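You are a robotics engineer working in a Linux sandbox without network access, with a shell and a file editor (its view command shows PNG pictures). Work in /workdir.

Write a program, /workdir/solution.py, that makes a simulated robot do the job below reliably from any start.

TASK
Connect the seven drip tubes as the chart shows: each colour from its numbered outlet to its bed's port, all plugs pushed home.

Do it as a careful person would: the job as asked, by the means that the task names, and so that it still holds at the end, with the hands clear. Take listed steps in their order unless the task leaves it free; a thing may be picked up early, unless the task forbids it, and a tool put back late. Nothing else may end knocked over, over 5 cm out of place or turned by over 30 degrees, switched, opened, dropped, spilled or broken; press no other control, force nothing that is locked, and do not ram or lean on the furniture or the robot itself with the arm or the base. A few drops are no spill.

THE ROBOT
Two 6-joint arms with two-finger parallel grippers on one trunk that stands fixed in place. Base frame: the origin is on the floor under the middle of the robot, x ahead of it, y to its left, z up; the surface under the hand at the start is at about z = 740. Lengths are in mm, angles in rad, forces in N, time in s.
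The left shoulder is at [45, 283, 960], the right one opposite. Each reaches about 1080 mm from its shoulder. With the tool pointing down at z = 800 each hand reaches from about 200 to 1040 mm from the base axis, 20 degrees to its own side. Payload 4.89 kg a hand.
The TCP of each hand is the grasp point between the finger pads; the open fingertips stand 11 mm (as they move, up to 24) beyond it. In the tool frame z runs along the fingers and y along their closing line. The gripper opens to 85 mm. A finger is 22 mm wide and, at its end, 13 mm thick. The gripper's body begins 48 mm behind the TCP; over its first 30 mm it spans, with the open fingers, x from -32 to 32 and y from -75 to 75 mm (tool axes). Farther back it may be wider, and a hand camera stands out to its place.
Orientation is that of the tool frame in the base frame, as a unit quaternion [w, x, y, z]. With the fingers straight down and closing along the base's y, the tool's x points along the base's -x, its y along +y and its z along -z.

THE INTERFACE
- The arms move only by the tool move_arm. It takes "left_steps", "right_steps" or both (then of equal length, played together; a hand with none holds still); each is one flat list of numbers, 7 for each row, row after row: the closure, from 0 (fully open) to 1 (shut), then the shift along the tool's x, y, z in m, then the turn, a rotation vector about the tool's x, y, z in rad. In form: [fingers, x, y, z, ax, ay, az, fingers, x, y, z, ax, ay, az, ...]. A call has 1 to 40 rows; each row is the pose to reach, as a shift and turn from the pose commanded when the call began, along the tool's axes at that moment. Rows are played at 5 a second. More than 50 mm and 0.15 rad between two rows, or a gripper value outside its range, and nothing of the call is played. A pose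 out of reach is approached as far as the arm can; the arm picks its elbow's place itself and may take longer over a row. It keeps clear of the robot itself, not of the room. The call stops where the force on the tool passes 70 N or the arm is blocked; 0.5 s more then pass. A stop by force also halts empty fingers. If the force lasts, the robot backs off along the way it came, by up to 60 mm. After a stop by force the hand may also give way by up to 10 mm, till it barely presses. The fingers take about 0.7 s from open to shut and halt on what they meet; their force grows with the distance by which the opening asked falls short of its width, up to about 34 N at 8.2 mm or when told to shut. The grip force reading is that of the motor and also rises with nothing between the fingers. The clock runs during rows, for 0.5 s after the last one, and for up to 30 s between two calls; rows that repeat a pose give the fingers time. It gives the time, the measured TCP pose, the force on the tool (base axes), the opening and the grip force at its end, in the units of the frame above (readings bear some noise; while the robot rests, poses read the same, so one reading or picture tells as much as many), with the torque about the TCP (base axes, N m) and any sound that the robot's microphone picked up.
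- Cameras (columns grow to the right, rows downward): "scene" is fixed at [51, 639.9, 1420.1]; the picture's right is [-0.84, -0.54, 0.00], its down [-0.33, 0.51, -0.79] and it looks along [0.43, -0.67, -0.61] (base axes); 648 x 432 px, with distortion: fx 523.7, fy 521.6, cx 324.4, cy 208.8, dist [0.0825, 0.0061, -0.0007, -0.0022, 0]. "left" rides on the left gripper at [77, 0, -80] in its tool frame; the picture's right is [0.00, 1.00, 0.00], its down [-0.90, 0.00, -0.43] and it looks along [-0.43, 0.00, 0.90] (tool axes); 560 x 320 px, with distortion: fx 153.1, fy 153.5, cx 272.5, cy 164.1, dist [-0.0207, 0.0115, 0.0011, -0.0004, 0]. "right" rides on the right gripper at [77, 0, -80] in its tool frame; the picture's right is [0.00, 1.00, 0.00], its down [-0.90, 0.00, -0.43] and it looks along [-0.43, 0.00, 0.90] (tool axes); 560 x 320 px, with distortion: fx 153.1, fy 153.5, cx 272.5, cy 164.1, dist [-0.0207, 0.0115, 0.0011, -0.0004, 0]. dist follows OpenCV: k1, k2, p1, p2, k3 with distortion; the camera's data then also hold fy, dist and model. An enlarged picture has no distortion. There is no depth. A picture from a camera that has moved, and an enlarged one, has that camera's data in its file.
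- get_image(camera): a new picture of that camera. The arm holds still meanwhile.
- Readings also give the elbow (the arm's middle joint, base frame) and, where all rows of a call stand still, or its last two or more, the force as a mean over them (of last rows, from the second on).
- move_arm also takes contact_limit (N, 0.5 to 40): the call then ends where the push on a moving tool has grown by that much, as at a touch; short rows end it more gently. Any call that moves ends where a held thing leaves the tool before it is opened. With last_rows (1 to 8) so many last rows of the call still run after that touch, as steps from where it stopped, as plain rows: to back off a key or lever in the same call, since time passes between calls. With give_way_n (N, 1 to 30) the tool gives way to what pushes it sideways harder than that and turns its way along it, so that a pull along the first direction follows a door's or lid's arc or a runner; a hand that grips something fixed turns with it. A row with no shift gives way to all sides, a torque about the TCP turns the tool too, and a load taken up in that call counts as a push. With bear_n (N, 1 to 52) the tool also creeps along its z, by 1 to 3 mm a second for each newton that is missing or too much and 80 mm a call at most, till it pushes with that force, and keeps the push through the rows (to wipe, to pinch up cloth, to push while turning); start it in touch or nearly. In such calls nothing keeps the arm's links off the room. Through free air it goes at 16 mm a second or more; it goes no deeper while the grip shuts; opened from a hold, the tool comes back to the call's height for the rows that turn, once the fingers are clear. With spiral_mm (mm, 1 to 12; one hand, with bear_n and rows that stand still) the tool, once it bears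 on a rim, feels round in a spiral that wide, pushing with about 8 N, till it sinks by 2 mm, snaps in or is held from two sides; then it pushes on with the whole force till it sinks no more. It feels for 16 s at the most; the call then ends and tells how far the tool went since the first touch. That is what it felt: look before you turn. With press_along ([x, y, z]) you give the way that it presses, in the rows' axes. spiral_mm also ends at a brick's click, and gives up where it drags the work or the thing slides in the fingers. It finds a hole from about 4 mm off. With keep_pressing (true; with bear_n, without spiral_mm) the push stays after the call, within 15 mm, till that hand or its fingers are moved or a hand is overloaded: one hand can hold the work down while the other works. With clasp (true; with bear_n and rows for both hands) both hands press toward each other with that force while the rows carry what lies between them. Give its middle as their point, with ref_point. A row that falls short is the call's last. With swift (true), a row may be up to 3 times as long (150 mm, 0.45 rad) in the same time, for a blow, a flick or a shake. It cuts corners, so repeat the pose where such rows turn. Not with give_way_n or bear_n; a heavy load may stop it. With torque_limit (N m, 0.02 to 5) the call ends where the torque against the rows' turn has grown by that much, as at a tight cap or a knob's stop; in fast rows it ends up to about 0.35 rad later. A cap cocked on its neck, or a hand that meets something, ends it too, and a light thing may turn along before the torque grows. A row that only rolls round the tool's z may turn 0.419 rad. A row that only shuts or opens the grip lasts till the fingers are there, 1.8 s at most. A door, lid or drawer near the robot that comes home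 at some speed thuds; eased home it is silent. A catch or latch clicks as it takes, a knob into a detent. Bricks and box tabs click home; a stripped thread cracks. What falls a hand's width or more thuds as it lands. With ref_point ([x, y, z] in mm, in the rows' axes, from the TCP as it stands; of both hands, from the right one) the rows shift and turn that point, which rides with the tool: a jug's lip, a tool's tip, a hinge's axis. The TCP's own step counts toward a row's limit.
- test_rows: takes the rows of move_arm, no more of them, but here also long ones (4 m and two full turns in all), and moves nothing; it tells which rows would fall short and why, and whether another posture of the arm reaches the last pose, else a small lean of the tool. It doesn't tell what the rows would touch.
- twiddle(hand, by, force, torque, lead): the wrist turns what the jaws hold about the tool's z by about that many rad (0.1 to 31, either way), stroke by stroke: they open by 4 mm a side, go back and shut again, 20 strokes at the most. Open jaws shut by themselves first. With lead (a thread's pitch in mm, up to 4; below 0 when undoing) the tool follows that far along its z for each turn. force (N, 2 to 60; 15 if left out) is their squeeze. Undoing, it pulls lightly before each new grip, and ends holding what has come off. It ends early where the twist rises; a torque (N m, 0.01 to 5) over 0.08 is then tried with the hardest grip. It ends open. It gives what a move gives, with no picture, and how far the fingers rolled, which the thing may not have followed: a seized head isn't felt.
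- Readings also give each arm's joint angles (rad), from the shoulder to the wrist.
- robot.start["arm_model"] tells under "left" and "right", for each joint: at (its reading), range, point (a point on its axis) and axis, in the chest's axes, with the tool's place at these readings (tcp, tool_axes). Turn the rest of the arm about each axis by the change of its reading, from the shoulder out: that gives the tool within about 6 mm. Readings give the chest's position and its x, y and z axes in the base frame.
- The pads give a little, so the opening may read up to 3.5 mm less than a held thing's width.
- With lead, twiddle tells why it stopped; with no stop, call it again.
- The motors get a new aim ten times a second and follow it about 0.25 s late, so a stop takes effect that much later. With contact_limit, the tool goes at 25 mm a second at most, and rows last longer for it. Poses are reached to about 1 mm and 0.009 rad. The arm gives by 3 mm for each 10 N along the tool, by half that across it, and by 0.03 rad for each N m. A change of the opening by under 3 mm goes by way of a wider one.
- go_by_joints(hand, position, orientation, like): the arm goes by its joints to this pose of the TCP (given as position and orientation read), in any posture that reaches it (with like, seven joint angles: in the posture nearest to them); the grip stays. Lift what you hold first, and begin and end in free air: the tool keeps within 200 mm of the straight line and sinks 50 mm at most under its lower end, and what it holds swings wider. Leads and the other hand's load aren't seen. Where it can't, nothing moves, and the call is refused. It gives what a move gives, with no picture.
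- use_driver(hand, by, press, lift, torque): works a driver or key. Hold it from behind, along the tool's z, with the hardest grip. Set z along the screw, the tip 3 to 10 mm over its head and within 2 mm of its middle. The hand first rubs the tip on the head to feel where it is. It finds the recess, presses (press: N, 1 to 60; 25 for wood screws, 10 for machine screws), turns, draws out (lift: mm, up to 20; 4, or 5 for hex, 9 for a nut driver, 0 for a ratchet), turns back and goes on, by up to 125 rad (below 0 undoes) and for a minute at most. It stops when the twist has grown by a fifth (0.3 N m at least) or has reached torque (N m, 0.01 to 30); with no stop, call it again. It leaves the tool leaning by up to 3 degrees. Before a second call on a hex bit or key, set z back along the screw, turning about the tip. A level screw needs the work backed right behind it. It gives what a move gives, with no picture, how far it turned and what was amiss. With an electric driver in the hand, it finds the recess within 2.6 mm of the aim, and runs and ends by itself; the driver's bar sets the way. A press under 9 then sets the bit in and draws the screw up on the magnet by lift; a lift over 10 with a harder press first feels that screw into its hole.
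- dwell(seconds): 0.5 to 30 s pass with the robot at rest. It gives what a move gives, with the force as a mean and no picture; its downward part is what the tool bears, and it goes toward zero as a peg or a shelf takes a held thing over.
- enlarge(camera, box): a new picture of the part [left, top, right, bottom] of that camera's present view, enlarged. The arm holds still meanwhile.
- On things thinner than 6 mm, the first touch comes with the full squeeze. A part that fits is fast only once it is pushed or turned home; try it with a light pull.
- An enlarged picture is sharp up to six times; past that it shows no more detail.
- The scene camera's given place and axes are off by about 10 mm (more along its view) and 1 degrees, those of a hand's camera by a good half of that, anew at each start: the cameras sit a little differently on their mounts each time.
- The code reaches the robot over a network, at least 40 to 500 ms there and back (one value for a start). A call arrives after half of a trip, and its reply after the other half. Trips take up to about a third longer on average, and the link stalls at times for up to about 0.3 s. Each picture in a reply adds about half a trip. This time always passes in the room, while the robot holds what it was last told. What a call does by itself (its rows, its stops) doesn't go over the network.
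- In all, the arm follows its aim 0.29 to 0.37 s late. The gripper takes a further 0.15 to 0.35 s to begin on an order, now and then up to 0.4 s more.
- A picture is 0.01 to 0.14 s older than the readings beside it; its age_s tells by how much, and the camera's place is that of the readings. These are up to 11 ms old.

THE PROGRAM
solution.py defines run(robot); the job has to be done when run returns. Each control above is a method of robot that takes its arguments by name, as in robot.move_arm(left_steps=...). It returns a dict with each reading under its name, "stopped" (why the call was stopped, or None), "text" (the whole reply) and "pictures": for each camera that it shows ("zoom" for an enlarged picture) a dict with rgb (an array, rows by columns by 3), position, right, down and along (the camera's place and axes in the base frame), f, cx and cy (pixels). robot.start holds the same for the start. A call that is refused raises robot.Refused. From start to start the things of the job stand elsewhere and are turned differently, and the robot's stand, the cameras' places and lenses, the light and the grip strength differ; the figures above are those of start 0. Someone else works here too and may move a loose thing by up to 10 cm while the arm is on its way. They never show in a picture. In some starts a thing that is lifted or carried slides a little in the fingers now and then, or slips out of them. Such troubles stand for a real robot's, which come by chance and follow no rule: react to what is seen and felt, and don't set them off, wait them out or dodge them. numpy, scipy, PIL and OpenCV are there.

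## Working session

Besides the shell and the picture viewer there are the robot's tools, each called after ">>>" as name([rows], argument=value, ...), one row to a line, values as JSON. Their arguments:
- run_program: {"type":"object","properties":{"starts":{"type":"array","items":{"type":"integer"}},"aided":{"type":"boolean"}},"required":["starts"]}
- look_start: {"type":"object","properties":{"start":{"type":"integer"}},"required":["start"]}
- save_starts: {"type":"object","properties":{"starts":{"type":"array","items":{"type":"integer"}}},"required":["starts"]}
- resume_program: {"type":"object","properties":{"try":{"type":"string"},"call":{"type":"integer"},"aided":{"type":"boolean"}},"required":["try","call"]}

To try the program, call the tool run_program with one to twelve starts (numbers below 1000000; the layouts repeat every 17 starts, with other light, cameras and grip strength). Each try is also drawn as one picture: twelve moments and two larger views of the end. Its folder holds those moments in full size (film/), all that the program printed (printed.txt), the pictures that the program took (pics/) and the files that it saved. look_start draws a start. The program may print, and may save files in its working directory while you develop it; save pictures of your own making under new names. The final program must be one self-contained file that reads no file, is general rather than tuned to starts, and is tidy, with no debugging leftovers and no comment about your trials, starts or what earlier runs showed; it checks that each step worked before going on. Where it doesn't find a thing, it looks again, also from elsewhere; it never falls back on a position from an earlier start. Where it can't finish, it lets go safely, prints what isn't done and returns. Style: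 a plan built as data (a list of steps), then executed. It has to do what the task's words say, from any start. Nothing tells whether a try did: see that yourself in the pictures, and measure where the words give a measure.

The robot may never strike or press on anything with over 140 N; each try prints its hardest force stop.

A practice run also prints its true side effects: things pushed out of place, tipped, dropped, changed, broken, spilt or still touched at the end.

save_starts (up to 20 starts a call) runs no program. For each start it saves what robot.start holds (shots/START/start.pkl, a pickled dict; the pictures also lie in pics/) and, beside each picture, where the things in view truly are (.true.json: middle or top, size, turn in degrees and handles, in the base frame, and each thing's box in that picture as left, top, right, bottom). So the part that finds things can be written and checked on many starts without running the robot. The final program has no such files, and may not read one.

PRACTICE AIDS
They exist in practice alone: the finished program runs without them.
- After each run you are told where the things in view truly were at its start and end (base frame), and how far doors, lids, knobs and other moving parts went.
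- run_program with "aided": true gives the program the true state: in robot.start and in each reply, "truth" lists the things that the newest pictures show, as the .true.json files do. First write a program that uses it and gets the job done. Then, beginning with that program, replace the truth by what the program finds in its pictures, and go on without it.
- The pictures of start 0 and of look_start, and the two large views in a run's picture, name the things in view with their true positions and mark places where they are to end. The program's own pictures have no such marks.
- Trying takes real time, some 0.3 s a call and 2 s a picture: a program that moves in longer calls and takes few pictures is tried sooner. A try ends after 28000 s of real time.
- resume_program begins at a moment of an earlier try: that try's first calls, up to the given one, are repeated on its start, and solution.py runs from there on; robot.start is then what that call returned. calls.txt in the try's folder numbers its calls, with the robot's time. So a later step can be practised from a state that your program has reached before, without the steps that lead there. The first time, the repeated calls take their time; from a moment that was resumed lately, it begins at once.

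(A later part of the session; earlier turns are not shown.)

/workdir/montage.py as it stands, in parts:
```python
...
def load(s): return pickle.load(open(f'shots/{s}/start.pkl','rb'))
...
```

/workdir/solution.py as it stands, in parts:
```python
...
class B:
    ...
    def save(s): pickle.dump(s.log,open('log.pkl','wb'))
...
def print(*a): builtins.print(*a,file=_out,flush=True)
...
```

```bash
cd /workdir; ls -la; ls runs; cat devlib.py; cat solution.py | tail -80
```

```text
total 72
drwxr-xr-x  7 agent agent 4096 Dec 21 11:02 .
drwxr-xr-x 22 root  root  4096 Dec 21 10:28 ..
-rw-r--r--  1 agent agent 2847 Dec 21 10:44 ba0.py
-rw-r--r--  1 agent agent  560 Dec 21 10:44 cal0.npy
-rw-r--r--  1 agent agent 3520 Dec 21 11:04 devlib.py
-rw-r--r--  1 agent agent  669 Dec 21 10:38 mont.py
-rw-r--r--  1 agent agent  527 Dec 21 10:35 montage.py
-rw-r--r--  1 agent agent 8980 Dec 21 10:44 obs.pkl
drwxr-xr-x  2 agent agent 4096 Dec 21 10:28 pics
-rw-r--r--  1 agent agent 2396 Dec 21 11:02 plugdim.py
drwxr-xr-x 24 agent agent 4096 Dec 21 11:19 runs
drwxr-xr-x 19 agent agent 4096 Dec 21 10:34 shots
-rw-r--r--  1 agent agent 4600 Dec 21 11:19 solution.py
drwxr-xr-x  3 agent agent 4096 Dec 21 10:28 start0
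drwxr-xr-x  2 agent agent 4096 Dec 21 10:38 v
002_start1
003_start0
004_start0
005_start0
006_start0
007_start0
008_start0
008_start1
008_start10
008_start11
008_start2
008_start3
008_start4
008_start5
008_start6
008_start7
008_start8
008_start9
009_start0
010_start0
011_start0
012_start0
import numpy as np, pickle, time, cv2
from scipy.spatial.transform import Rotation as Rot
def quat(q): return Rot.from_quat([q[1],q[2],q[3],q[0]])
DOWN=quat([0,0,1,0])
def tool(yaw=0,pitch=0,roll=0):
    return Rot.from_euler('ZYX',[yaw,-pitch,roll],degrees=True)*DOWN
class B:
    def __init__(s,robot):
        s.r=robot; s.last=robot.start; s.g={h:max(0,1-s.last[h+'_opening']/85) if s.last[h+'_finger_force']<5 else 1 for h in('left','right')}; s.log=[]
    def pose(s,h): return np.array(s.last[h+'_position']),quat(s.last[h+'_orientation'])
    def rep(s,h,tag=''):
        l=s.last
        print(tag,l['clock'],l['stopped'],l[h+'_position'],(s.pose(h)[1]*DOWN.inv()).as_euler('ZYX',degrees=True).round(1),'F',l[h+'_ft_force'],'M',l[h+'_moment'],'open',l[h+'_opening'],l[h+'_finger_force'],[x for x in l['text'].split('\n') if not x.startswith(('left','right','chest','clock'))])
    def go(s,h,p,R=None,g=None,step=45,hold=0,**kw):
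        p0,R0=s.pose(h)
        if R is None: R=R0
        if g is not None: s.g[h]=g
        d=R0.inv().apply(np.array(p)-p0); w=(R0.inv()*R).as_rotvec()
        n=int(max(1,np.ceil(np.linalg.norm(d)/step),np.ceil(np.linalg.norm(w)/.14)))
        rows=[]
        for i in list(range(1,n+1))+[n]*hold: rows+=[s.g[h],*(d*i/n/1000),*(w*i/n)]
        s.last=s.r.move_arm(**{h+'_steps':[float(x) for x in rows]},**kw)
        s.rep(h,'go')
        return s.last
    def go2(s,t,step=45,hold=0,**kw):
        D={};n=1
        for h,(p,R) in t.items():
            p0,R0=s.pose(h)
            d=R0.inv().apply(np.array(p)-p0); w=(R0.inv()*R).as_rotvec(); D[h]=d,w
            n=int(max(n,np.ceil(np.linalg.norm(d)/step),np.ceil(np.linalg.norm(w)/.14)))
        a={h+'_steps':[float(x) for i in list(range(1,n+1))+[n]*hold for x in (s.g[h],*(d*i/n/1000),*(w*i/n))] for h,(d,w) in D.items()}
        s.last=s.r.move_arm(**a,**kw)
        for h in t: s.rep(h,'go2 '+h)
    def box(s,h,box):
        r=s.r.enlarge(camera=h,box=box)
        pic=dict(r['pictures']['zoom']); pic['tcp']=s.pose(h)[0]; pic['q']=s.last[h+'_orientation']; pic['hand']=h; pic['truth']=r.get('truth'); pic['opening']=s.last[h+'_opening']
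        s.log.append(pic); return pic
    def by(s,h,d,**kw): return s.go(h,s.pose(h)[0]+np.array(d),**kw)
    def zoom(s,h,P,mag):
        p,R=s.pose(h)
        c=np.array([[0,1,0],[-.9026,0,-.4305],[-.4305,0,.9026]])@(R.inv().apply(np.array(P)-p)-[77,0,-80])
        u=272.5+153.1*c[0]/c[2]; v=164.1+153.5*c[1]/c[2]
        w,hh=280/mag,159/mag
        u=np.clip(u,w,560-w); v=np.clip(v,hh,320-hh)
        r=s.r.enlarge(camera=h,box=[int(round(x)) for x in(u-w,v-hh,u+w,v+hh)])
        pic=dict(r['pictures']['zoom']); pic['tcp']=p; pic['q']=s.last[h+'_orientation']; pic['hand']=h; pic['truth']=r.get('truth'); pic['opening']=s.last[h+'_opening']
        s.log.append(pic); return pic
    def save(s): pickle.dump(s.log,open('log.pkl','wb'))
import builtins
_out=open('out.txt','w')
def print(*a): builtins.print(*a,file=_out,flush=True)
def tr(r,name):
    return [(t['centre'],t.get('yaw'),t.get('tilt'),t.get('corners','')) for t in r['truth'] if t['name'].startswith(name)]
def E(seq,*a): return Rot.from_euler(seq,a if len(a)>1 else a[0],degrees=True)
def plugs(r,name):
    out=[]
    for t in r['truth']:
        if t['name']==name+' plug':
            R=E('ZY',t['yaw']+90,90-t['tilt']); out.append((np.array(t['centre'])+R.apply([-6.5,0,0]),R))
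    return out
def hold(G,R,back=0,pitch=15):
    T=R*tool(0,pitch); return np.array(G,float)-T.apply([0,0,20.5+back]),T
import numpy as np, pickle, time, cv2
from scipy.spatial.transform import Rotation as Rot
def quat(q): return Rot.from_quat([q[1],q[2],q[3],q[0]])
DOWN=quat([0,0,1,0])
def tool(yaw=0,pitch=0,roll=0):
    return Rot.from_euler('ZYX',[yaw,-pitch,roll],degrees=True)*DOWN
class B:
    def __init__(s,robot):
        s.r=robot; s.last=robot.start; s.g={h:max(0,1-s.last[h+'_opening']/85) if s.last[h+'_finger_force']<5 else 1 for h in('left','right')}; s.log=[]
    def pose(s,h): return np.array(s.last[h+'_position']),quat(s.last[h+'_orientation'])
    def rep(s,h,tag=''):
        l=s.last
        print(tag,l['clock'],l['stopped'],l[h+'_position'],(s.pose(h)[1]*DOWN.inv()).as_euler('ZYX',degrees=True).round(1),'F',l[h+'_ft_force'],'M',l[h+'_moment'],'open',l[h+'_opening'],l[h+'_finger_force'],[x for x in l['text'].split('\n') if not x.startswith(('left','right','chest','clock'))])
    def go(s,h,p,R=None,g=None,step=45,hold=0,**kw):
        p0,R0=s.pose(h)
        if R is None: R=R0
        if g is not None: s.g[h]=g
        d=R0.inv().apply(np.array(p)-p0); w=(R0.inv()*R).as_rotvec()
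        n=int(max(1,np.ceil(np.linalg.norm(d)/step),np.ceil(np.linalg.norm(w)/.14)))
        rows=[]
        for i in list(range(1,n+1))+[n]*hold: rows+=[s.g[h],*(d*i/n/1000),*(w*i/n)]
        s.last=s.r.move_arm(**{h+'_steps':[float(x) for x in rows]},**kw)
        s.rep(h,'go')
        return s.last
    def go2(s,t,step=45,hold=0,**kw):
        D={};n=1
        for h,(p,R) in t.items():
            p0,R0=s.pose(h)
            d=R0.inv().apply(np.array(p)-p0); w=(R0.inv()*R).as_rotvec(); D[h]=d,w
            n=int(max(n,np.ceil(np.linalg.norm(d)/step),np.ceil(np.linalg.norm(w)/.14)))
        a={h+'_steps':[float(x) for i in list(range(1,n+1))+[n]*hold for x in (s.g[h],*(d*i/n/1000),*(w*i/n))] for h,(d,w) in D.items()}
        s.last=s.r.move_arm(**a,**kw)
        for h in t: s.rep(h,'go2 '+h)
    def box(s,h,box):
        r=s.r.enlarge(camera=h,box=box)
        pic=dict(r['pictures']['zoom']); pic['tcp']=s.pose(h)[0]; pic['q']=s.last[h+'_orientation']; pic['hand']=h; pic['truth']=r.get('truth'); pic['opening']=s.last[h+'_opening']
        s.log.append(pic); return pic
    def by(s,h,d,**kw): return s.go(h,s.pose(h)[0]+np.array(d),**kw)
    def zoom(s,h,P,mag):
        p,R=s.pose(h)
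        c=np.array([[0,1,0],[-.9026,0,-.4305],[-.4305,0,.9026]])@(R.inv().apply(np.array(P)-p)-[77,0,-80])
        u=272.5+153.1*c[0]/c[2]; v=164.1+153.5*c[1]/c[2]
        w,hh=280/mag,159/mag
        u=np.clip(u,w,560-w); v=np.clip(v,hh,320-hh)
        r=s.r.enlarge(camera=h,box=[int(round(x)) for x in(u-w,v-hh,u+w,v+hh)])
        pic=dict(r['pictures']['zoom']); pic['tcp']=p; pic['q']=s.last[h+'_orientation']; pic['hand']=h; pic['truth']=r.get('truth'); pic['opening']=s.last[h+'_opening']
        s.log.append(pic); return pic
    def save(s): pickle.dump(s.log,open('log.pkl','wb'))
import builtins
_out=open('out.txt','w')
def print(*a): builtins.print(*a,file=_out,flush=True)
def tr(r,name):
    return [(t['centre'],t.get('yaw'),t.get('tilt'),t.get('corners','')) for t in r['truth'] if t['name'].startswith(name)]
def E(seq,*a): return Rot.from_euler(seq,a if len(a)>1 else a[0],degrees=True)
def plugs(r,name):
    out=[]
    for t in r['truth']:
        if t['name']==name+' plug':
            R=E('ZY',t['yaw']+90,90-t['tilt']); out.append((np.array(t['centre'])+R.apply([-6.5,0,0]),R))
    return out
def hold(G,R,back=0,pitch=15):
    T=R*tool(0,pitch); return np.array(G,float)-T.apply([0,0,20.5+back]),T
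def run(robot):
    b=B(robot); h='left'; b.g={'left':1,'right':1}
    T=tool(0,15)
    def rel(d,R=None,n=1,hold=1,**kw):
        w=(R or Rot.identity()).as_rotvec(); d=T.inv().apply(d)/1000
        rows=[x for i in list(range(1,n+1))+[n]*hold for x in (1,*(d*i/n),*(w*i/n))]
        b.last=robot.move_arm(left_steps=[float(x) for x in rows],**kw)
    def st(tag):
        l=b.last; print(tag,l['clock'],(l['stopped'] or '')[:200],l['left_position'],l['left_ft_force'],l['left_moment'],l['left_opening'],[x[:300] for x in l['text'].split('\n') if not x.startswith(('left_','right','chest','clock','stopped','left joints'))])
    rel([7,0,1]); st('home'); p0=np.array(b.last['left_position'])
    for off in ([0,0,0],[0,2,0],[0,0,2],[0,-2.5,-2.5],[0,0,0]):
        rel(p0+off+[6,0,0]-b.pose(h)[0]); st(f'{off}')
        rel([0,0,0],hold=2,bear_n=18,spiral_mm=5,press_along=list(T.inv().apply([1,0,0]))); st('   spiral'); print(tr(robot.get_image(camera='scene'),'red')[2])
        rel([-20,0,0],n=4); st('   out'); print(tr(robot.get_image(camera='scene'),'red')[2])
    b.save()
```

```bash
cd /workdir; cat ba0.py; cat mont.py; cat plugdim.py; ls shots/0 shots/0/pics; cat shots/0/pics/*scene.true.json | head -c 3000
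```

```text
import pickle,numpy as np,cv2
from scipy.spatial.transform import Rotation as Rot
from scipy.optimize import least_squares
log=pickle.load(open('runs/004_start0/log.pkl','rb'))
def holes(rgb):
    f=rgb.astype(np.float32)+4
    y=(f[...,0]-f[...,2])/(f[...,0]+f[...,2])
    g=f.mean(2)
    m=((y>0.2)&(f[...,0]>70)).astype(np.uint8)
    cs,hi=cv2.findContours(m,cv2.RETR_CCOMP,cv2.CHAIN_APPROX_NONE)
    out=[]
    for c,h in zip(cs,hi[0]):
        if h[3]>=0 and cv2.contourArea(c)>60:
            (x,y_),(a,b),t=cv2.fitEllipse(c)
            ar=cv2.contourArea(c)/(np.pi*a*b/4)
            pa=cv2.contourArea(cs[h[3]])/cv2.contourArea(c)
            if ar>0.96 and 3.5<pa<8: out.append((x,y_,a,b,pa))
    return out
def cam(p,c):
    R=np.array([p['right'],p['down'],p['along']]).T
    U,_,V=np.linalg.svd(R);R=U@V
    return np.array(p['position'])+R@c[:3],R@Rot.from_rotvec(c[3:6]).as_matrix()
def proj(p,c,P):
    o,R=cam(p,c);q=(P-o)@R
    return q[...,:2]/q[...,2:]*p['f']+[p['cx'],p['cy']],q[...,2]
obs=[]
for i,p in enumerate(log):
    o,R=cam(p,np.zeros(6))
    for x,y,a,b,pa in holes(p['rgb']):
        d=R@[(x-p['cx'])/p['f'],(y-p['cy'])/p['f'],1]
        P=o+d*(553-o[0])/d[0]
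        obs.append((i,x,y,P,max(a,b)))
ys=sorted([o[3][1] for o in obs]); print(np.round(ys))
print(np.round([o[3][2] for o in obs]))
pickle.dump(obs,open('obs.pkl','wb'))
def hit(i,x,y,x0,c=np.zeros(6)):
    p=log[i];o,R=cam(p,c);d=R@[(x-p['cx'])/p['f'],(y-p['cy'])/p['f'],1]
    return o+d*(x0-o[0])/d[0]
best=min(np.arange(540,600,1.),key=lambda x0:np.median(np.abs((z:=np.array([hit(*o[:3],x0)[2] for o in obs]))-np.median(z))))
P=np.array([hit(*o[:3],best) for o in obs]); print(best,np.round(np.sort(P[:,1])),np.median(P[:,2]))
ok=np.abs(P[:,2]-np.median(P[:,2]))<8
obs=[o for o,k in zip(obs,ok) if k];P=P[ok]
order=np.argsort(-P[:,1]);lab=np.zeros(len(P),int);lab[order]=np.r_[0,np.cumsum(-np.diff(P[order,1])>14)]
n=lab.max()+1;print(n)
X0=np.array([P[lab==k].mean(0) for k in range(n)])
def res(v):
    X=v[12:].reshape(-1,3);r=[]
    for o,k in zip(obs,lab):
        p=log[o[0]];c=v[:6] if p['hand']=='left' else v[6:12]
        r.append(proj(p,c,X[k])[0]-o[1:3])
    return np.ravel(r)
s=least_squares(res,np.r_[np.zeros(12),X0.ravel()],loss='soft_l1',f_scale=.5)
np.set_printoptions(suppress=True,precision=2,linewidth=200)
print('rms',np.sqrt(np.mean(s.fun**2)),np.median(np.abs(s.fun)))
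print(s.x[:3],np.degrees(s.x[3:6]),s.x[6:9],np.degrees(s.x[9:12]))
C=np.linalg.inv(s.jac.T@s.jac);print(np.sqrt(np.diag(C))[:15]*0.4)
X=s.x[12:].reshape(-1,3);print(X);print(np.diff(X[:,1]))
r=s.fun.reshape(-1,2)
for i in range(len(log)):
    m=np.array([o[0]==i for o in obs])
    if m.any(): print(i,m.sum(),r[m].mean(0),r[m].std(0), np.median([o[4]*proj(log[i],s.x[:6],X[k])[1]/log[i]['f'] for o,k in zip(obs,lab) if o[0]==i]))
np.save('cal0.npy',s.x)
import sys
from PIL import Image, ImageDraw
def mont(out,files,cols=3,rot=True,scale=1):
    ims=[Image.open(f).convert('RGB') for f in files]
    w=max(i.width for i in ims);h=max(i.height for i in ims)
    rows=(len(ims)+cols-1)//cols
    W=Image.new('RGB',(w*min(cols,len(ims)),h*rows))
    for k,i in enumerate(ims):
        if rot and i.width<600: i=i.rotate(180)
        ImageDraw.Draw(i).text((3,3),files[k].split('/')[-1],fill=(255,0,255))
        W.paste(i,((k%cols)*w,(k//cols)*h))
    if scale!=1: W=W.resize((int(W.width*scale),int(W.height*scale)),Image.BICUBIC)
    W.save(out)
if __name__=='__main__':
    mont(sys.argv[1],sys.argv[3:],int(sys.argv[2]))
import pickle,numpy as np,cv2
from scipy.spatial.transform import Rotation as Rot
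from scipy.optimize import minimize
cal=np.load('cal0.npy')
def cam(p):
    c=cal[:6] if p['hand']=='left' else cal[6:12]
    R=np.array([p['right'],p['down'],p['along']]).T
    U,_,V=np.linalg.svd(R);R=U@V
    return np.array(p['position'])+R@c[:3],R@Rot.from_rotvec(c[3:6]).as_matrix()
def proj(p,P):
    o,R=cam(p);q=(P-o)@R
    return q[...,:2]/q[...,2:]*p['f']+[p['cx'],p['cy']]
a=pickle.load(open('runs/005_start0/log.pkl','rb')); b=pickle.load(open('runs/004_start0/log.pkl','rb'))
pics=[a[6],a[8],b[4],b[6],b[7],b[3]]
def ring(s,r,n=8): 
    t=(np.arange(n)+.5)*2*np.pi/n; k=1/np.cos(np.pi/n)
    return np.c_[np.full(n,s),r*k*np.cos(t),r*k*np.sin(t)]
def parts(v):
    x,y,z,yaw,r,L1,L2,r2,rp,Lp,ch,rt=v
    R=Rot.from_euler('z',yaw,degrees=True)
    T=lambda P:R.apply(P)+[x,y,z]
    return T(np.r_[ring(0,r-ch),ring(-ch,r),ring(-L1,r),ring(-L2,r2)]),T(np.r_[ring(0,rp,24),ring(Lp-1.5,rp,24),ring(Lp,rp-1,24)]),T(np.r_[ring(-L2,rt,24),ring(-L2-10,rt,24)])
def draw(p,P,S=8):
    m=np.zeros((318*2,560*2),np.uint8)
    cv2.fillConvexPoly(m,cv2.convexHull(np.int32((proj(p,P)*2+.5)*16)),255,cv2.LINE_AA,4)
    return cv2.resize(m,(560,318),interpolation=cv2.INTER_AREA)/255.
M=[]
for p in pics:
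    hsv=cv2.cvtColor(p['rgb'],cv2.COLOR_RGB2HSV).astype(float); H=(hsv[...,0]*2+180)%360-180
    red=(abs(H)<12)&(hsv[...,1]>100); br=(H>22)&(H<60)&(hsv[...,1]>100); M.append((red,br))
v0=np.array([520.5,136.5,747,5,7,23,28,4,3,13,1,3])
W=[cv2.dilate(np.uint8((draw(p,parts(v0)[0])+draw(p,parts(v0)[1]))>.5),np.ones((25,25)))>0 for p in pics]
def cost(v):
    c=0
    for p,(red,br),w in zip(pics,M,W):
        B,P,T=[draw(p,x) for x in parts(v)]
        BT=np.maximum(B,T)
        c+=((BT-red)**2*(1-P))[w].sum()
        c+=((P-br)**2*(1-BT))[w].sum()
    return c
r=minimize(cost,v0,method='Powell',options=dict(xtol=.02,maxfev=1500));v=r.x;print(v.round(2),r.fun)
out=[]
for p in pics:
    im=cv2.resize(p['rgb'],None,fx=3,fy=3,interpolation=cv2.INTER_CUBIC)
    for P in parts(v): cv2.polylines(im,[cv2.convexHull(np.int32((proj(p,P)*3+1)*16))],True,(0,255,255),1,cv2.LINE_AA,4)
    c=np.int32(proj(p,np.array([513,136,747.]))*3); im=cv2.copyMakeBorder(im,280,280,280,280,0); out.append(im[c[1]:c[1]+560,c[0]+80:c[0]+480])
cv2.imwrite('v/a.png',np.vstack([np.hstack(out[:3]),np.hstack(out[3:])])[...,::-1])
shots/0:
pics
start.pkl

shots/0/pics:
000_left.json
000_left.png
000_left.true.json
000_right.json
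000_right.png
000_right.true.json
000_scene.json
000_scene.png
000_scene.true.json
{"time_s": 0.0, "things": [{"name": "red drip tube", "centre": [416.0, 104.0, 744.0], "corners": [[351.0, 116.0, 743.0], [354.0, 82.0, 743.0], [496.0, 86.0, 747.0], [492.0, 134.0, 747.0]], "top_z": 747.0, "box": [269, 258, 355, 305]}, {"name": "red plug", "centre": [517.0, 88.0, 747.0], "size": [14.0, 14.0, 41.0], "yaw": -85.0, "tilt": 90, "foot_top_z": [740.0, 754.0], "box": [265, 251, 286, 263]}, {"name": "red plug", "centre": [513.0, 136.0, 747.0], "size": [14.0, 14.0, 41.0], "yaw": -85.0, "tilt": 90, "foot_top_z": [740.0, 754.0], "box": [250, 267, 272, 279]}, {"name": "blue drip tube", "centre": [385.0, -27.0, 744.0], "corners": [[319.0, -24.0, 743.0], [326.0, -56.0, 743.0], [469.0, -46.0, 747.0], [454.0, 21.0, 747.0]], "top_z": 747.0, "box": [322, 225, 405, 265]}, {"name": "blue plug", "centre": [489.0, -44.0, 747.0], "size": [14.0, 14.0, 41.0], "yaw": -85.0, "tilt": 90, "foot_top_z": [740.0, 754.0], "box": [316, 219, 336, 229]}, {"name": "blue plug", "centre": [474.0, 27.0, 747.0], "size": [14.0, 14.0, 41.0], "yaw": -74.0, "tilt": 90, "foot_top_z": [740.0, 754.0], "box": [301, 241, 324, 251]}, {"name": "yellow drip tube", "centre": [390.0, 308.0, 744.0], "corners": [[323.0, 311.0, 743.0], [333.0, 280.0, 743.0], [468.0, 294.0, 747.0], [468.0, 342.0, 747.0]], "top_z": 747.0, "box": [195, 342, 300, 405]}, {"name": "yellow plug", "centre": [488.0, 294.0, 747.0], "size": [14.0, 14.0, 41.0], "yaw": -91.0, "tilt": 90, "foot_top_z": [740.0, 754.0], "box": [199, 331, 222, 347]}, {"name": "yellow plug", "centre": [489.0, 342.0, 747.0], "size": [14.0, 14.0, 41.0], "yaw": -91.0, "tilt": 90, "foot_top_z": [740.0, 754.0], "box": [176, 352, 200, 370]}, {"name": "green drip tube", "centre": [391.0,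 175.0, 744.0], "corners": [[326.0, 171.0, 743.0], [336.0, 139.0, 743.0], [473.0, 177.0, 747.0], [458.0, 223.0, 747.0]], "top_z": 747.0, "box": [253, 294, 347, 335]}, {"name": "green plug", "centre": [493.0, 184.0, 747.0], "size": [14.0, 14.0, 41.0], "yaw": -71.0, "tilt": 90, "foot_top_z": [740.0, 754.0], "box": [241, 288, 265, 299]}, {"name": "green plug", "centre": [478.0, 229.0, 747.0], "size": [14.0, 14.0, 41.0], "yaw": -72.0, "tilt": 90, "foot_top_z": [740.0, 754.0], "box": [230, 309, 255, 321]}, {"name": "orange drip tube", "centre": [268.0, -189.0, 744.0], "corners": [[204.0, -199.0, 743.0], [344.0, -221.0, 747.0], [349.0, -173.0, 747.0], [207.0, -166.0, 743.0]], "top_z": 747.0, "box": [416, 201, 492, 243]}, {"name": "orange plug", "centre": [369.0, -176.0, 747.0], "size": [14.0, 14.0, 41.0], "yaw": -96.0, "tilt": 90, "foot_top_z": [740.0, 754.0], "box": [399, 205, 418, 216]}, {"name": "orange plug", "centre": [364.0, -223.0, 747.0], "size": [14.0, 14.0, 41.0], "yaw": -96.0, "tilt": 90, "foot_top_z": [740.0, 754.0], "box": [411, 194, 429, 205]}, {"name": "purple drip tube", "centre": [405.0, -137.0, 744.0], "corners": [[342.0, -119.0, 743.0], [460.0, -197.0, 747.0], [485.0, -157.0, 747.0], [359.0, -91.0, 743.0]], "top_z": 747.0, "box": [354, 189, 411, 237]
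```

View /workdir/start0/pics/000_scene.png

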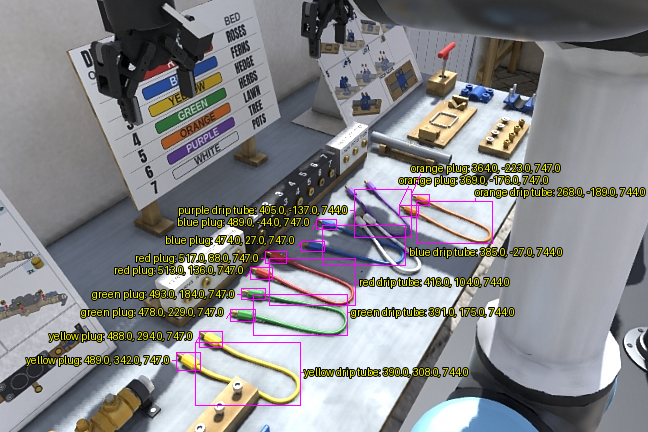

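```bash
cd /workdir; python mont.py v/a.png 3 $(for i in 0 1 2 3 4 5 6 7 8; do echo shots/$i/pics/000_scene.png; done); python mont.py v/b.png 3 $(for i in 9 10 11 12 13 14 15 16; do echo shots/$i/pics/000_scene.png; done)
```

```text
(no output)
```

View /workdir/v/a.png

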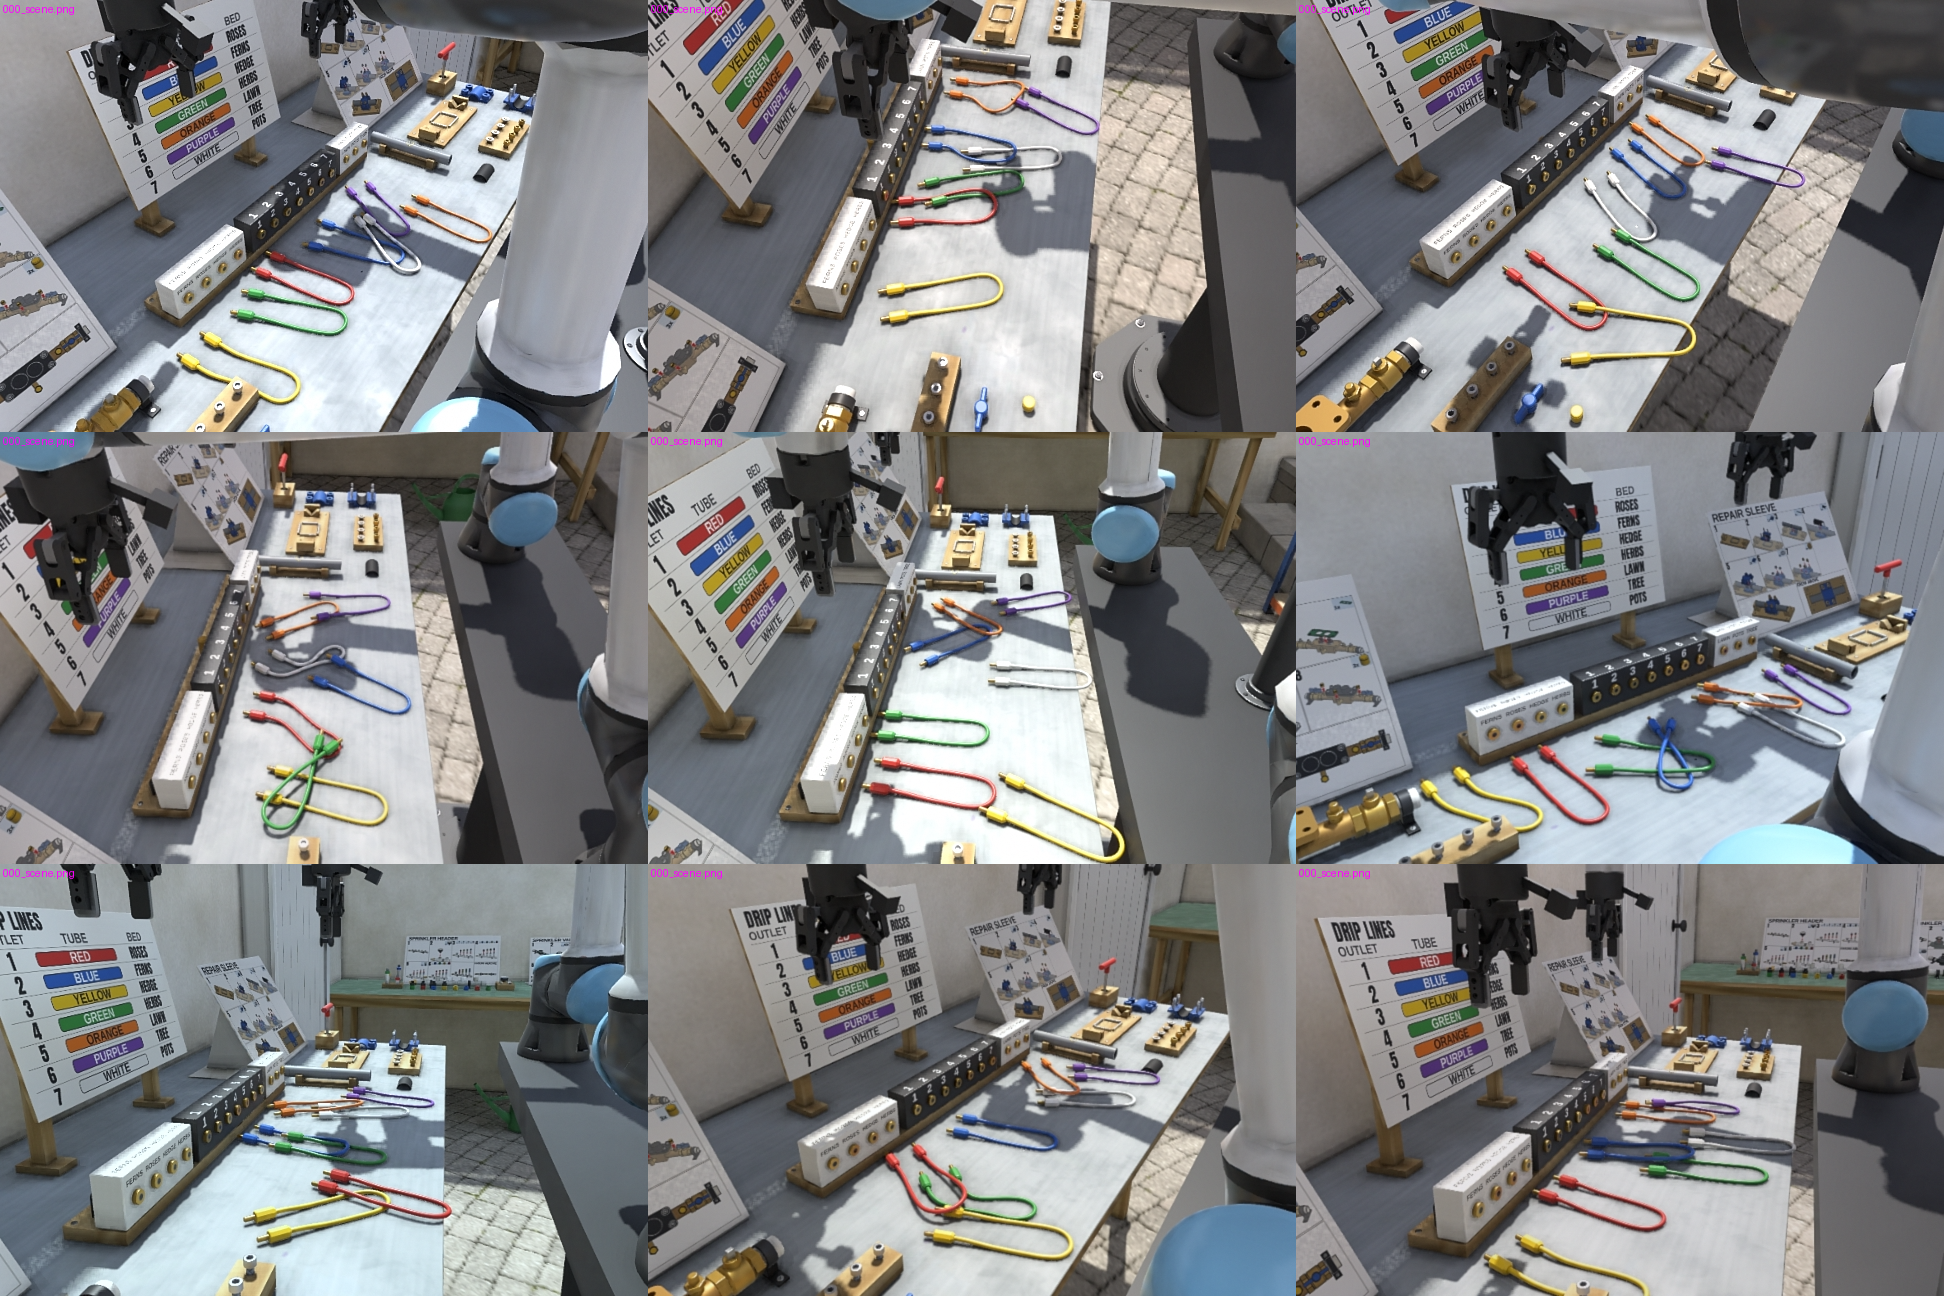

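View /workdir/v/b.png

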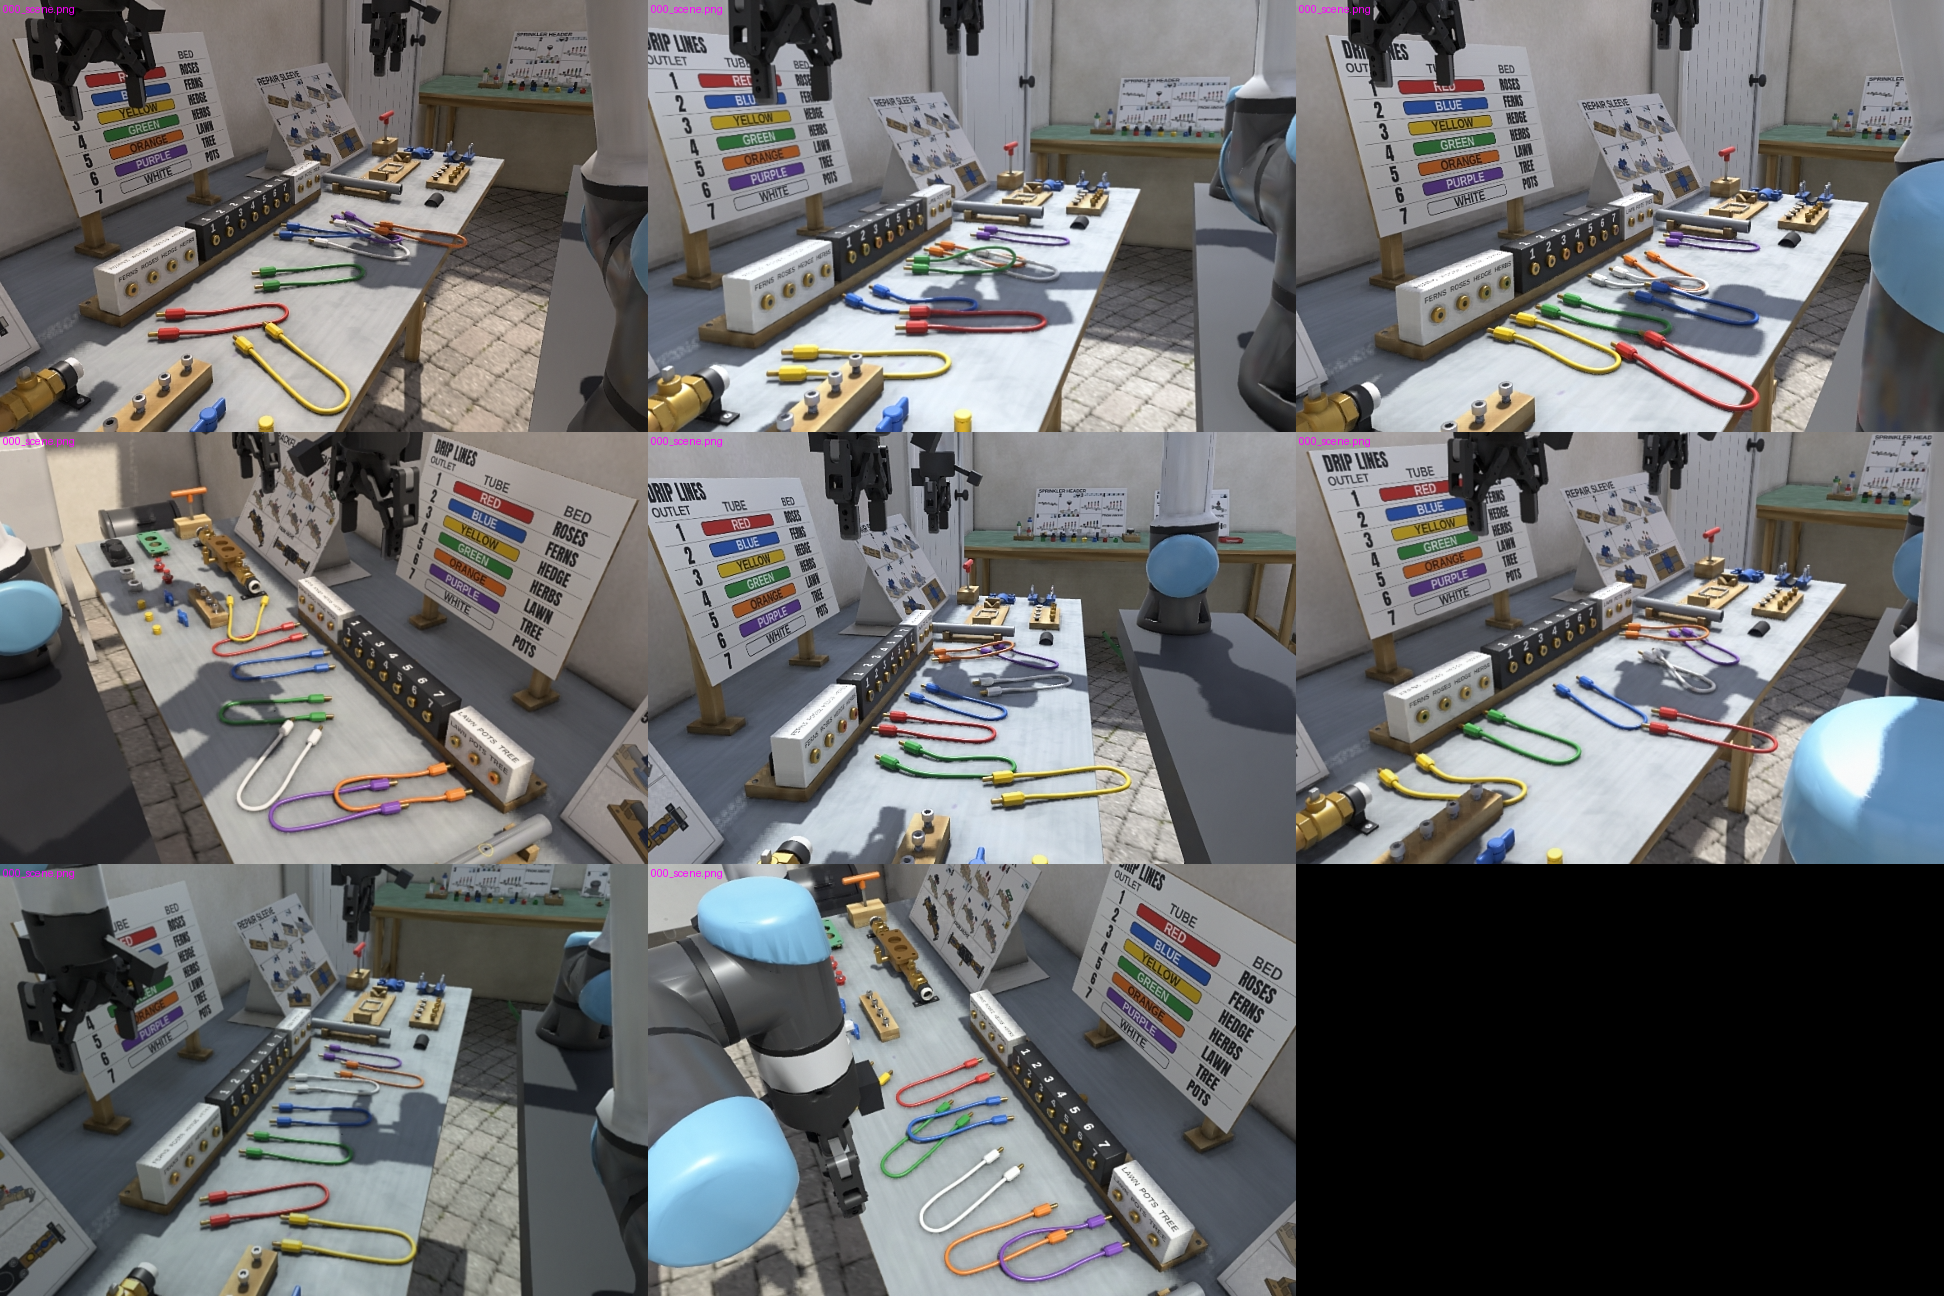

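```bash
cd /workdir; ls runs/004_start0/pics | head -80 | tr '\n' ' '; sed -n '/^def run/,$p' runs/004_start0/solution.py; python - <<'E'
import pickle,numpy as np
from PIL import Image
log=pickle.load(open('runs/004_start0/log.pkl','rb'))
print(log[0].keys()); 
for k in log[0]:
    if k not in('rgb','truth'): print(k,log[0][k])
ims=[log[i]['rgb'][::-1,::-1] for i in (0,3,6,9,12,15,18,24,30)]
Image.fromarray(np.vstack([np.hstack(ims[i:i+3]) for i in (0,3,6)])).save('v/a.png')
s=pickle.load(open('shots/0/start.pkl','rb')); print(s.keys()); print(s['arm_model'])
E
```

```text
000_left.json 000_left.png 000_right.json 000_right.png 000_scene.json 000_scene.png 004_zoom.json 004_zoom.png 006_zoom.json 006_zoom.png 009_zoom.json 009_zoom.png 011_zoom.json 011_zoom.png 014_zoom.json 014_zoom.png 016_zoom.json 016_zoom.png 019_zoom.json 019_zoom.png 021_zoom.json 021_zoom.png 024_zoom.json 024_zoom.png 026_zoom.json 026_zoom.png 029_zoom.json 029_zoom.png 031_zoom.json 031_zoom.png 034_zoom.json 034_zoom.png 036_zoom.json 036_zoom.png 039_zoom.json 039_zoom.png 041_zoom.json 041_zoom.png 044_zoom.json 044_zoom.png 046_zoom.json 046_zoom.png 049_zoom.json 049_zoom.png 051_zoom.json 051_zoom.png 057_zoom.json 057_zoom.png 059_zoom.json 059_zoom.png 062_zoom.json 062_zoom.png 064_zoom.json 064_zoom.png 067_zoom.json 067_zoom.png 069_zoom.json 069_zoom.png 072_zoom.json 072_zoom.png 074_zoom.json 074_zoom.png 077_zoom.json 077_zoom.png 079_zoom.json 079_zoom.png 082_zoom.json 082_zoom.png 084_zoom.json 084_zoom.png 087_zoom.json 087_zoom.png 089_zoom.json 089_zoom.png 091_zoom.json 091_zoom.png 094_zoom.json 094_zoom.png def run(robot):
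    b=B(robot)
    for h,ys,park in(('left',[230,120,20,-80,-200],[450,450,1000]),('right',[200,50,-100,-200],None)):
        if h=='left': b.go('right',[450,-500,1050],DOWN)
        for y in ys:
            P=np.array([555,y,772.])
            for yaw,pitch,d in((0,0,[-40,0,50]),(0,35,[-90,0,50]),(35 if y>0 else -35,15,[-60,0,60]),(-30 if y>0 else 30,15,[-60,0,60])):
                R=tool(yaw,pitch)
                b.go(h,P+Rot.from_euler('z',yaw,degrees=True).apply(d),R,hold=1)
                b.zoom(h,P,3)
        b.by(h,[-50,0,100])
        if park: b.go(h,park,DOWN)
    b.save()
dict_keys(['position', 'right', 'down', 'along', 'f', 'cx', 'cy', 'age_s', 'rgb', 'tcp', 'q', 'hand', 'truth', 'opening'])
position [439.  228.9 902.1]
right [4.e-04 1.e+00 4.e-04]
down [ 9.021e-01 -6.000e-04  4.314e-01]
along [ 4.314e-01  2.000e-04 -9.021e-01]
f 455.2
cx 276.6
cy 25.1
age_s 0.108
tcp [515.7 228.9 822.1]
q [0.0, 0.0, 1.0, 0.0]
hand left
opening 85.3
dict_keys(['stopped', 'text', 'clock', 'left_position', 'left_orientation', 'left_ft_force', 'left_moment', 'left_opening', 'left_finger_force', 'left_joint angles', 'left_elbow', 'right_position', 'right_orientation', 'right_ft_force', 'right_moment', 'right_opening', 'right_finger_force', 'right_joint angles', 'right_elbow', 'chest position', 'chest axes', 'pictures', 'arm_model'])
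{'left': {'at': [0.10873, 0.08151, 0.0, 1.58127, 1.66312, 1.57045, 0.10908], 'range': [[-2.96706, 2.96706], [-1.65806, 1.95477], [0.0, 0.0], [0.03491, 2.86234], [-1.15192, 4.76475], [-2.96706, 2.96706], [-3.05433, 3.05433]], 'point': [[60.0, 420.0, 0.0], [45.0, 282.8, 0.0], [45.0, 282.8, 0.0], [93.6, 409.3, 423.6], [481.7, 366.9, 387.6], [467.9, 240.7, 387.6], [567.3, 229.8, 287.6]], 'axis': [[0.0, 0.0, -1.0], [0.1085, 0.9941, 0.0], [0.0, 0.0, 0.0], [0.1085, 0.9941, 0.0], [-0.1085, -0.9941, 0.0], [0.9941, -0.1085, 0.0003], [-0.0003, 0.0003, 1.0]], 'slides': [False, False, False, False, False, False, False], 'tcp': [567.4, 229.7, 145.6], 'tool_axes': [[-1.0, -0.0002, -0.0003], [-0.0002, 1.0, -0.0003], [0.0003, -0.0003, -1.0]]}, 'right': {'at': [0.13107, 0.18064, 0.0, 1.64427, 1.82492, 1.5708, 0.13107], 'range': [[-2.96706, 2.96706], [-1.65806, 1.95477], [0.0, 0.0], [0.03491, 2.86234], [-1.15192, 4.76475], [-2.96706, 2.96706], [-3.05433, 3.05433]], 'point': [[60.0, -420.0, 0.0], [42.0, -283.2, 0.0], [42.0, -283.2, 0.0], [134.8, -403.1, 418.1], [510.9, -353.5, 319.5], [494.3, -227.6, 319.5], [593.5, -214.5, 219.5]], 'axis': [[0.0, 0.0, 1.0], [-0.1307, 0.9914, 0.0], [0.0, 0.0, 0.0], [-0.1307, 0.9914, 0.0], [0.1307, -0.9914, 0.0], [-0.9914, -0.1307, 0.0], [0.0, 0.0, -1.0]], 'slides': [False, False, False, False, False, False, False], 'tcp': [593.5, -214.5, 77.5], 'tool_axes': [[-1.0, 0.0, 0.0], [0.0, 1.0, 0.0], [0.0, 0.0, -1.0]]}}
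```

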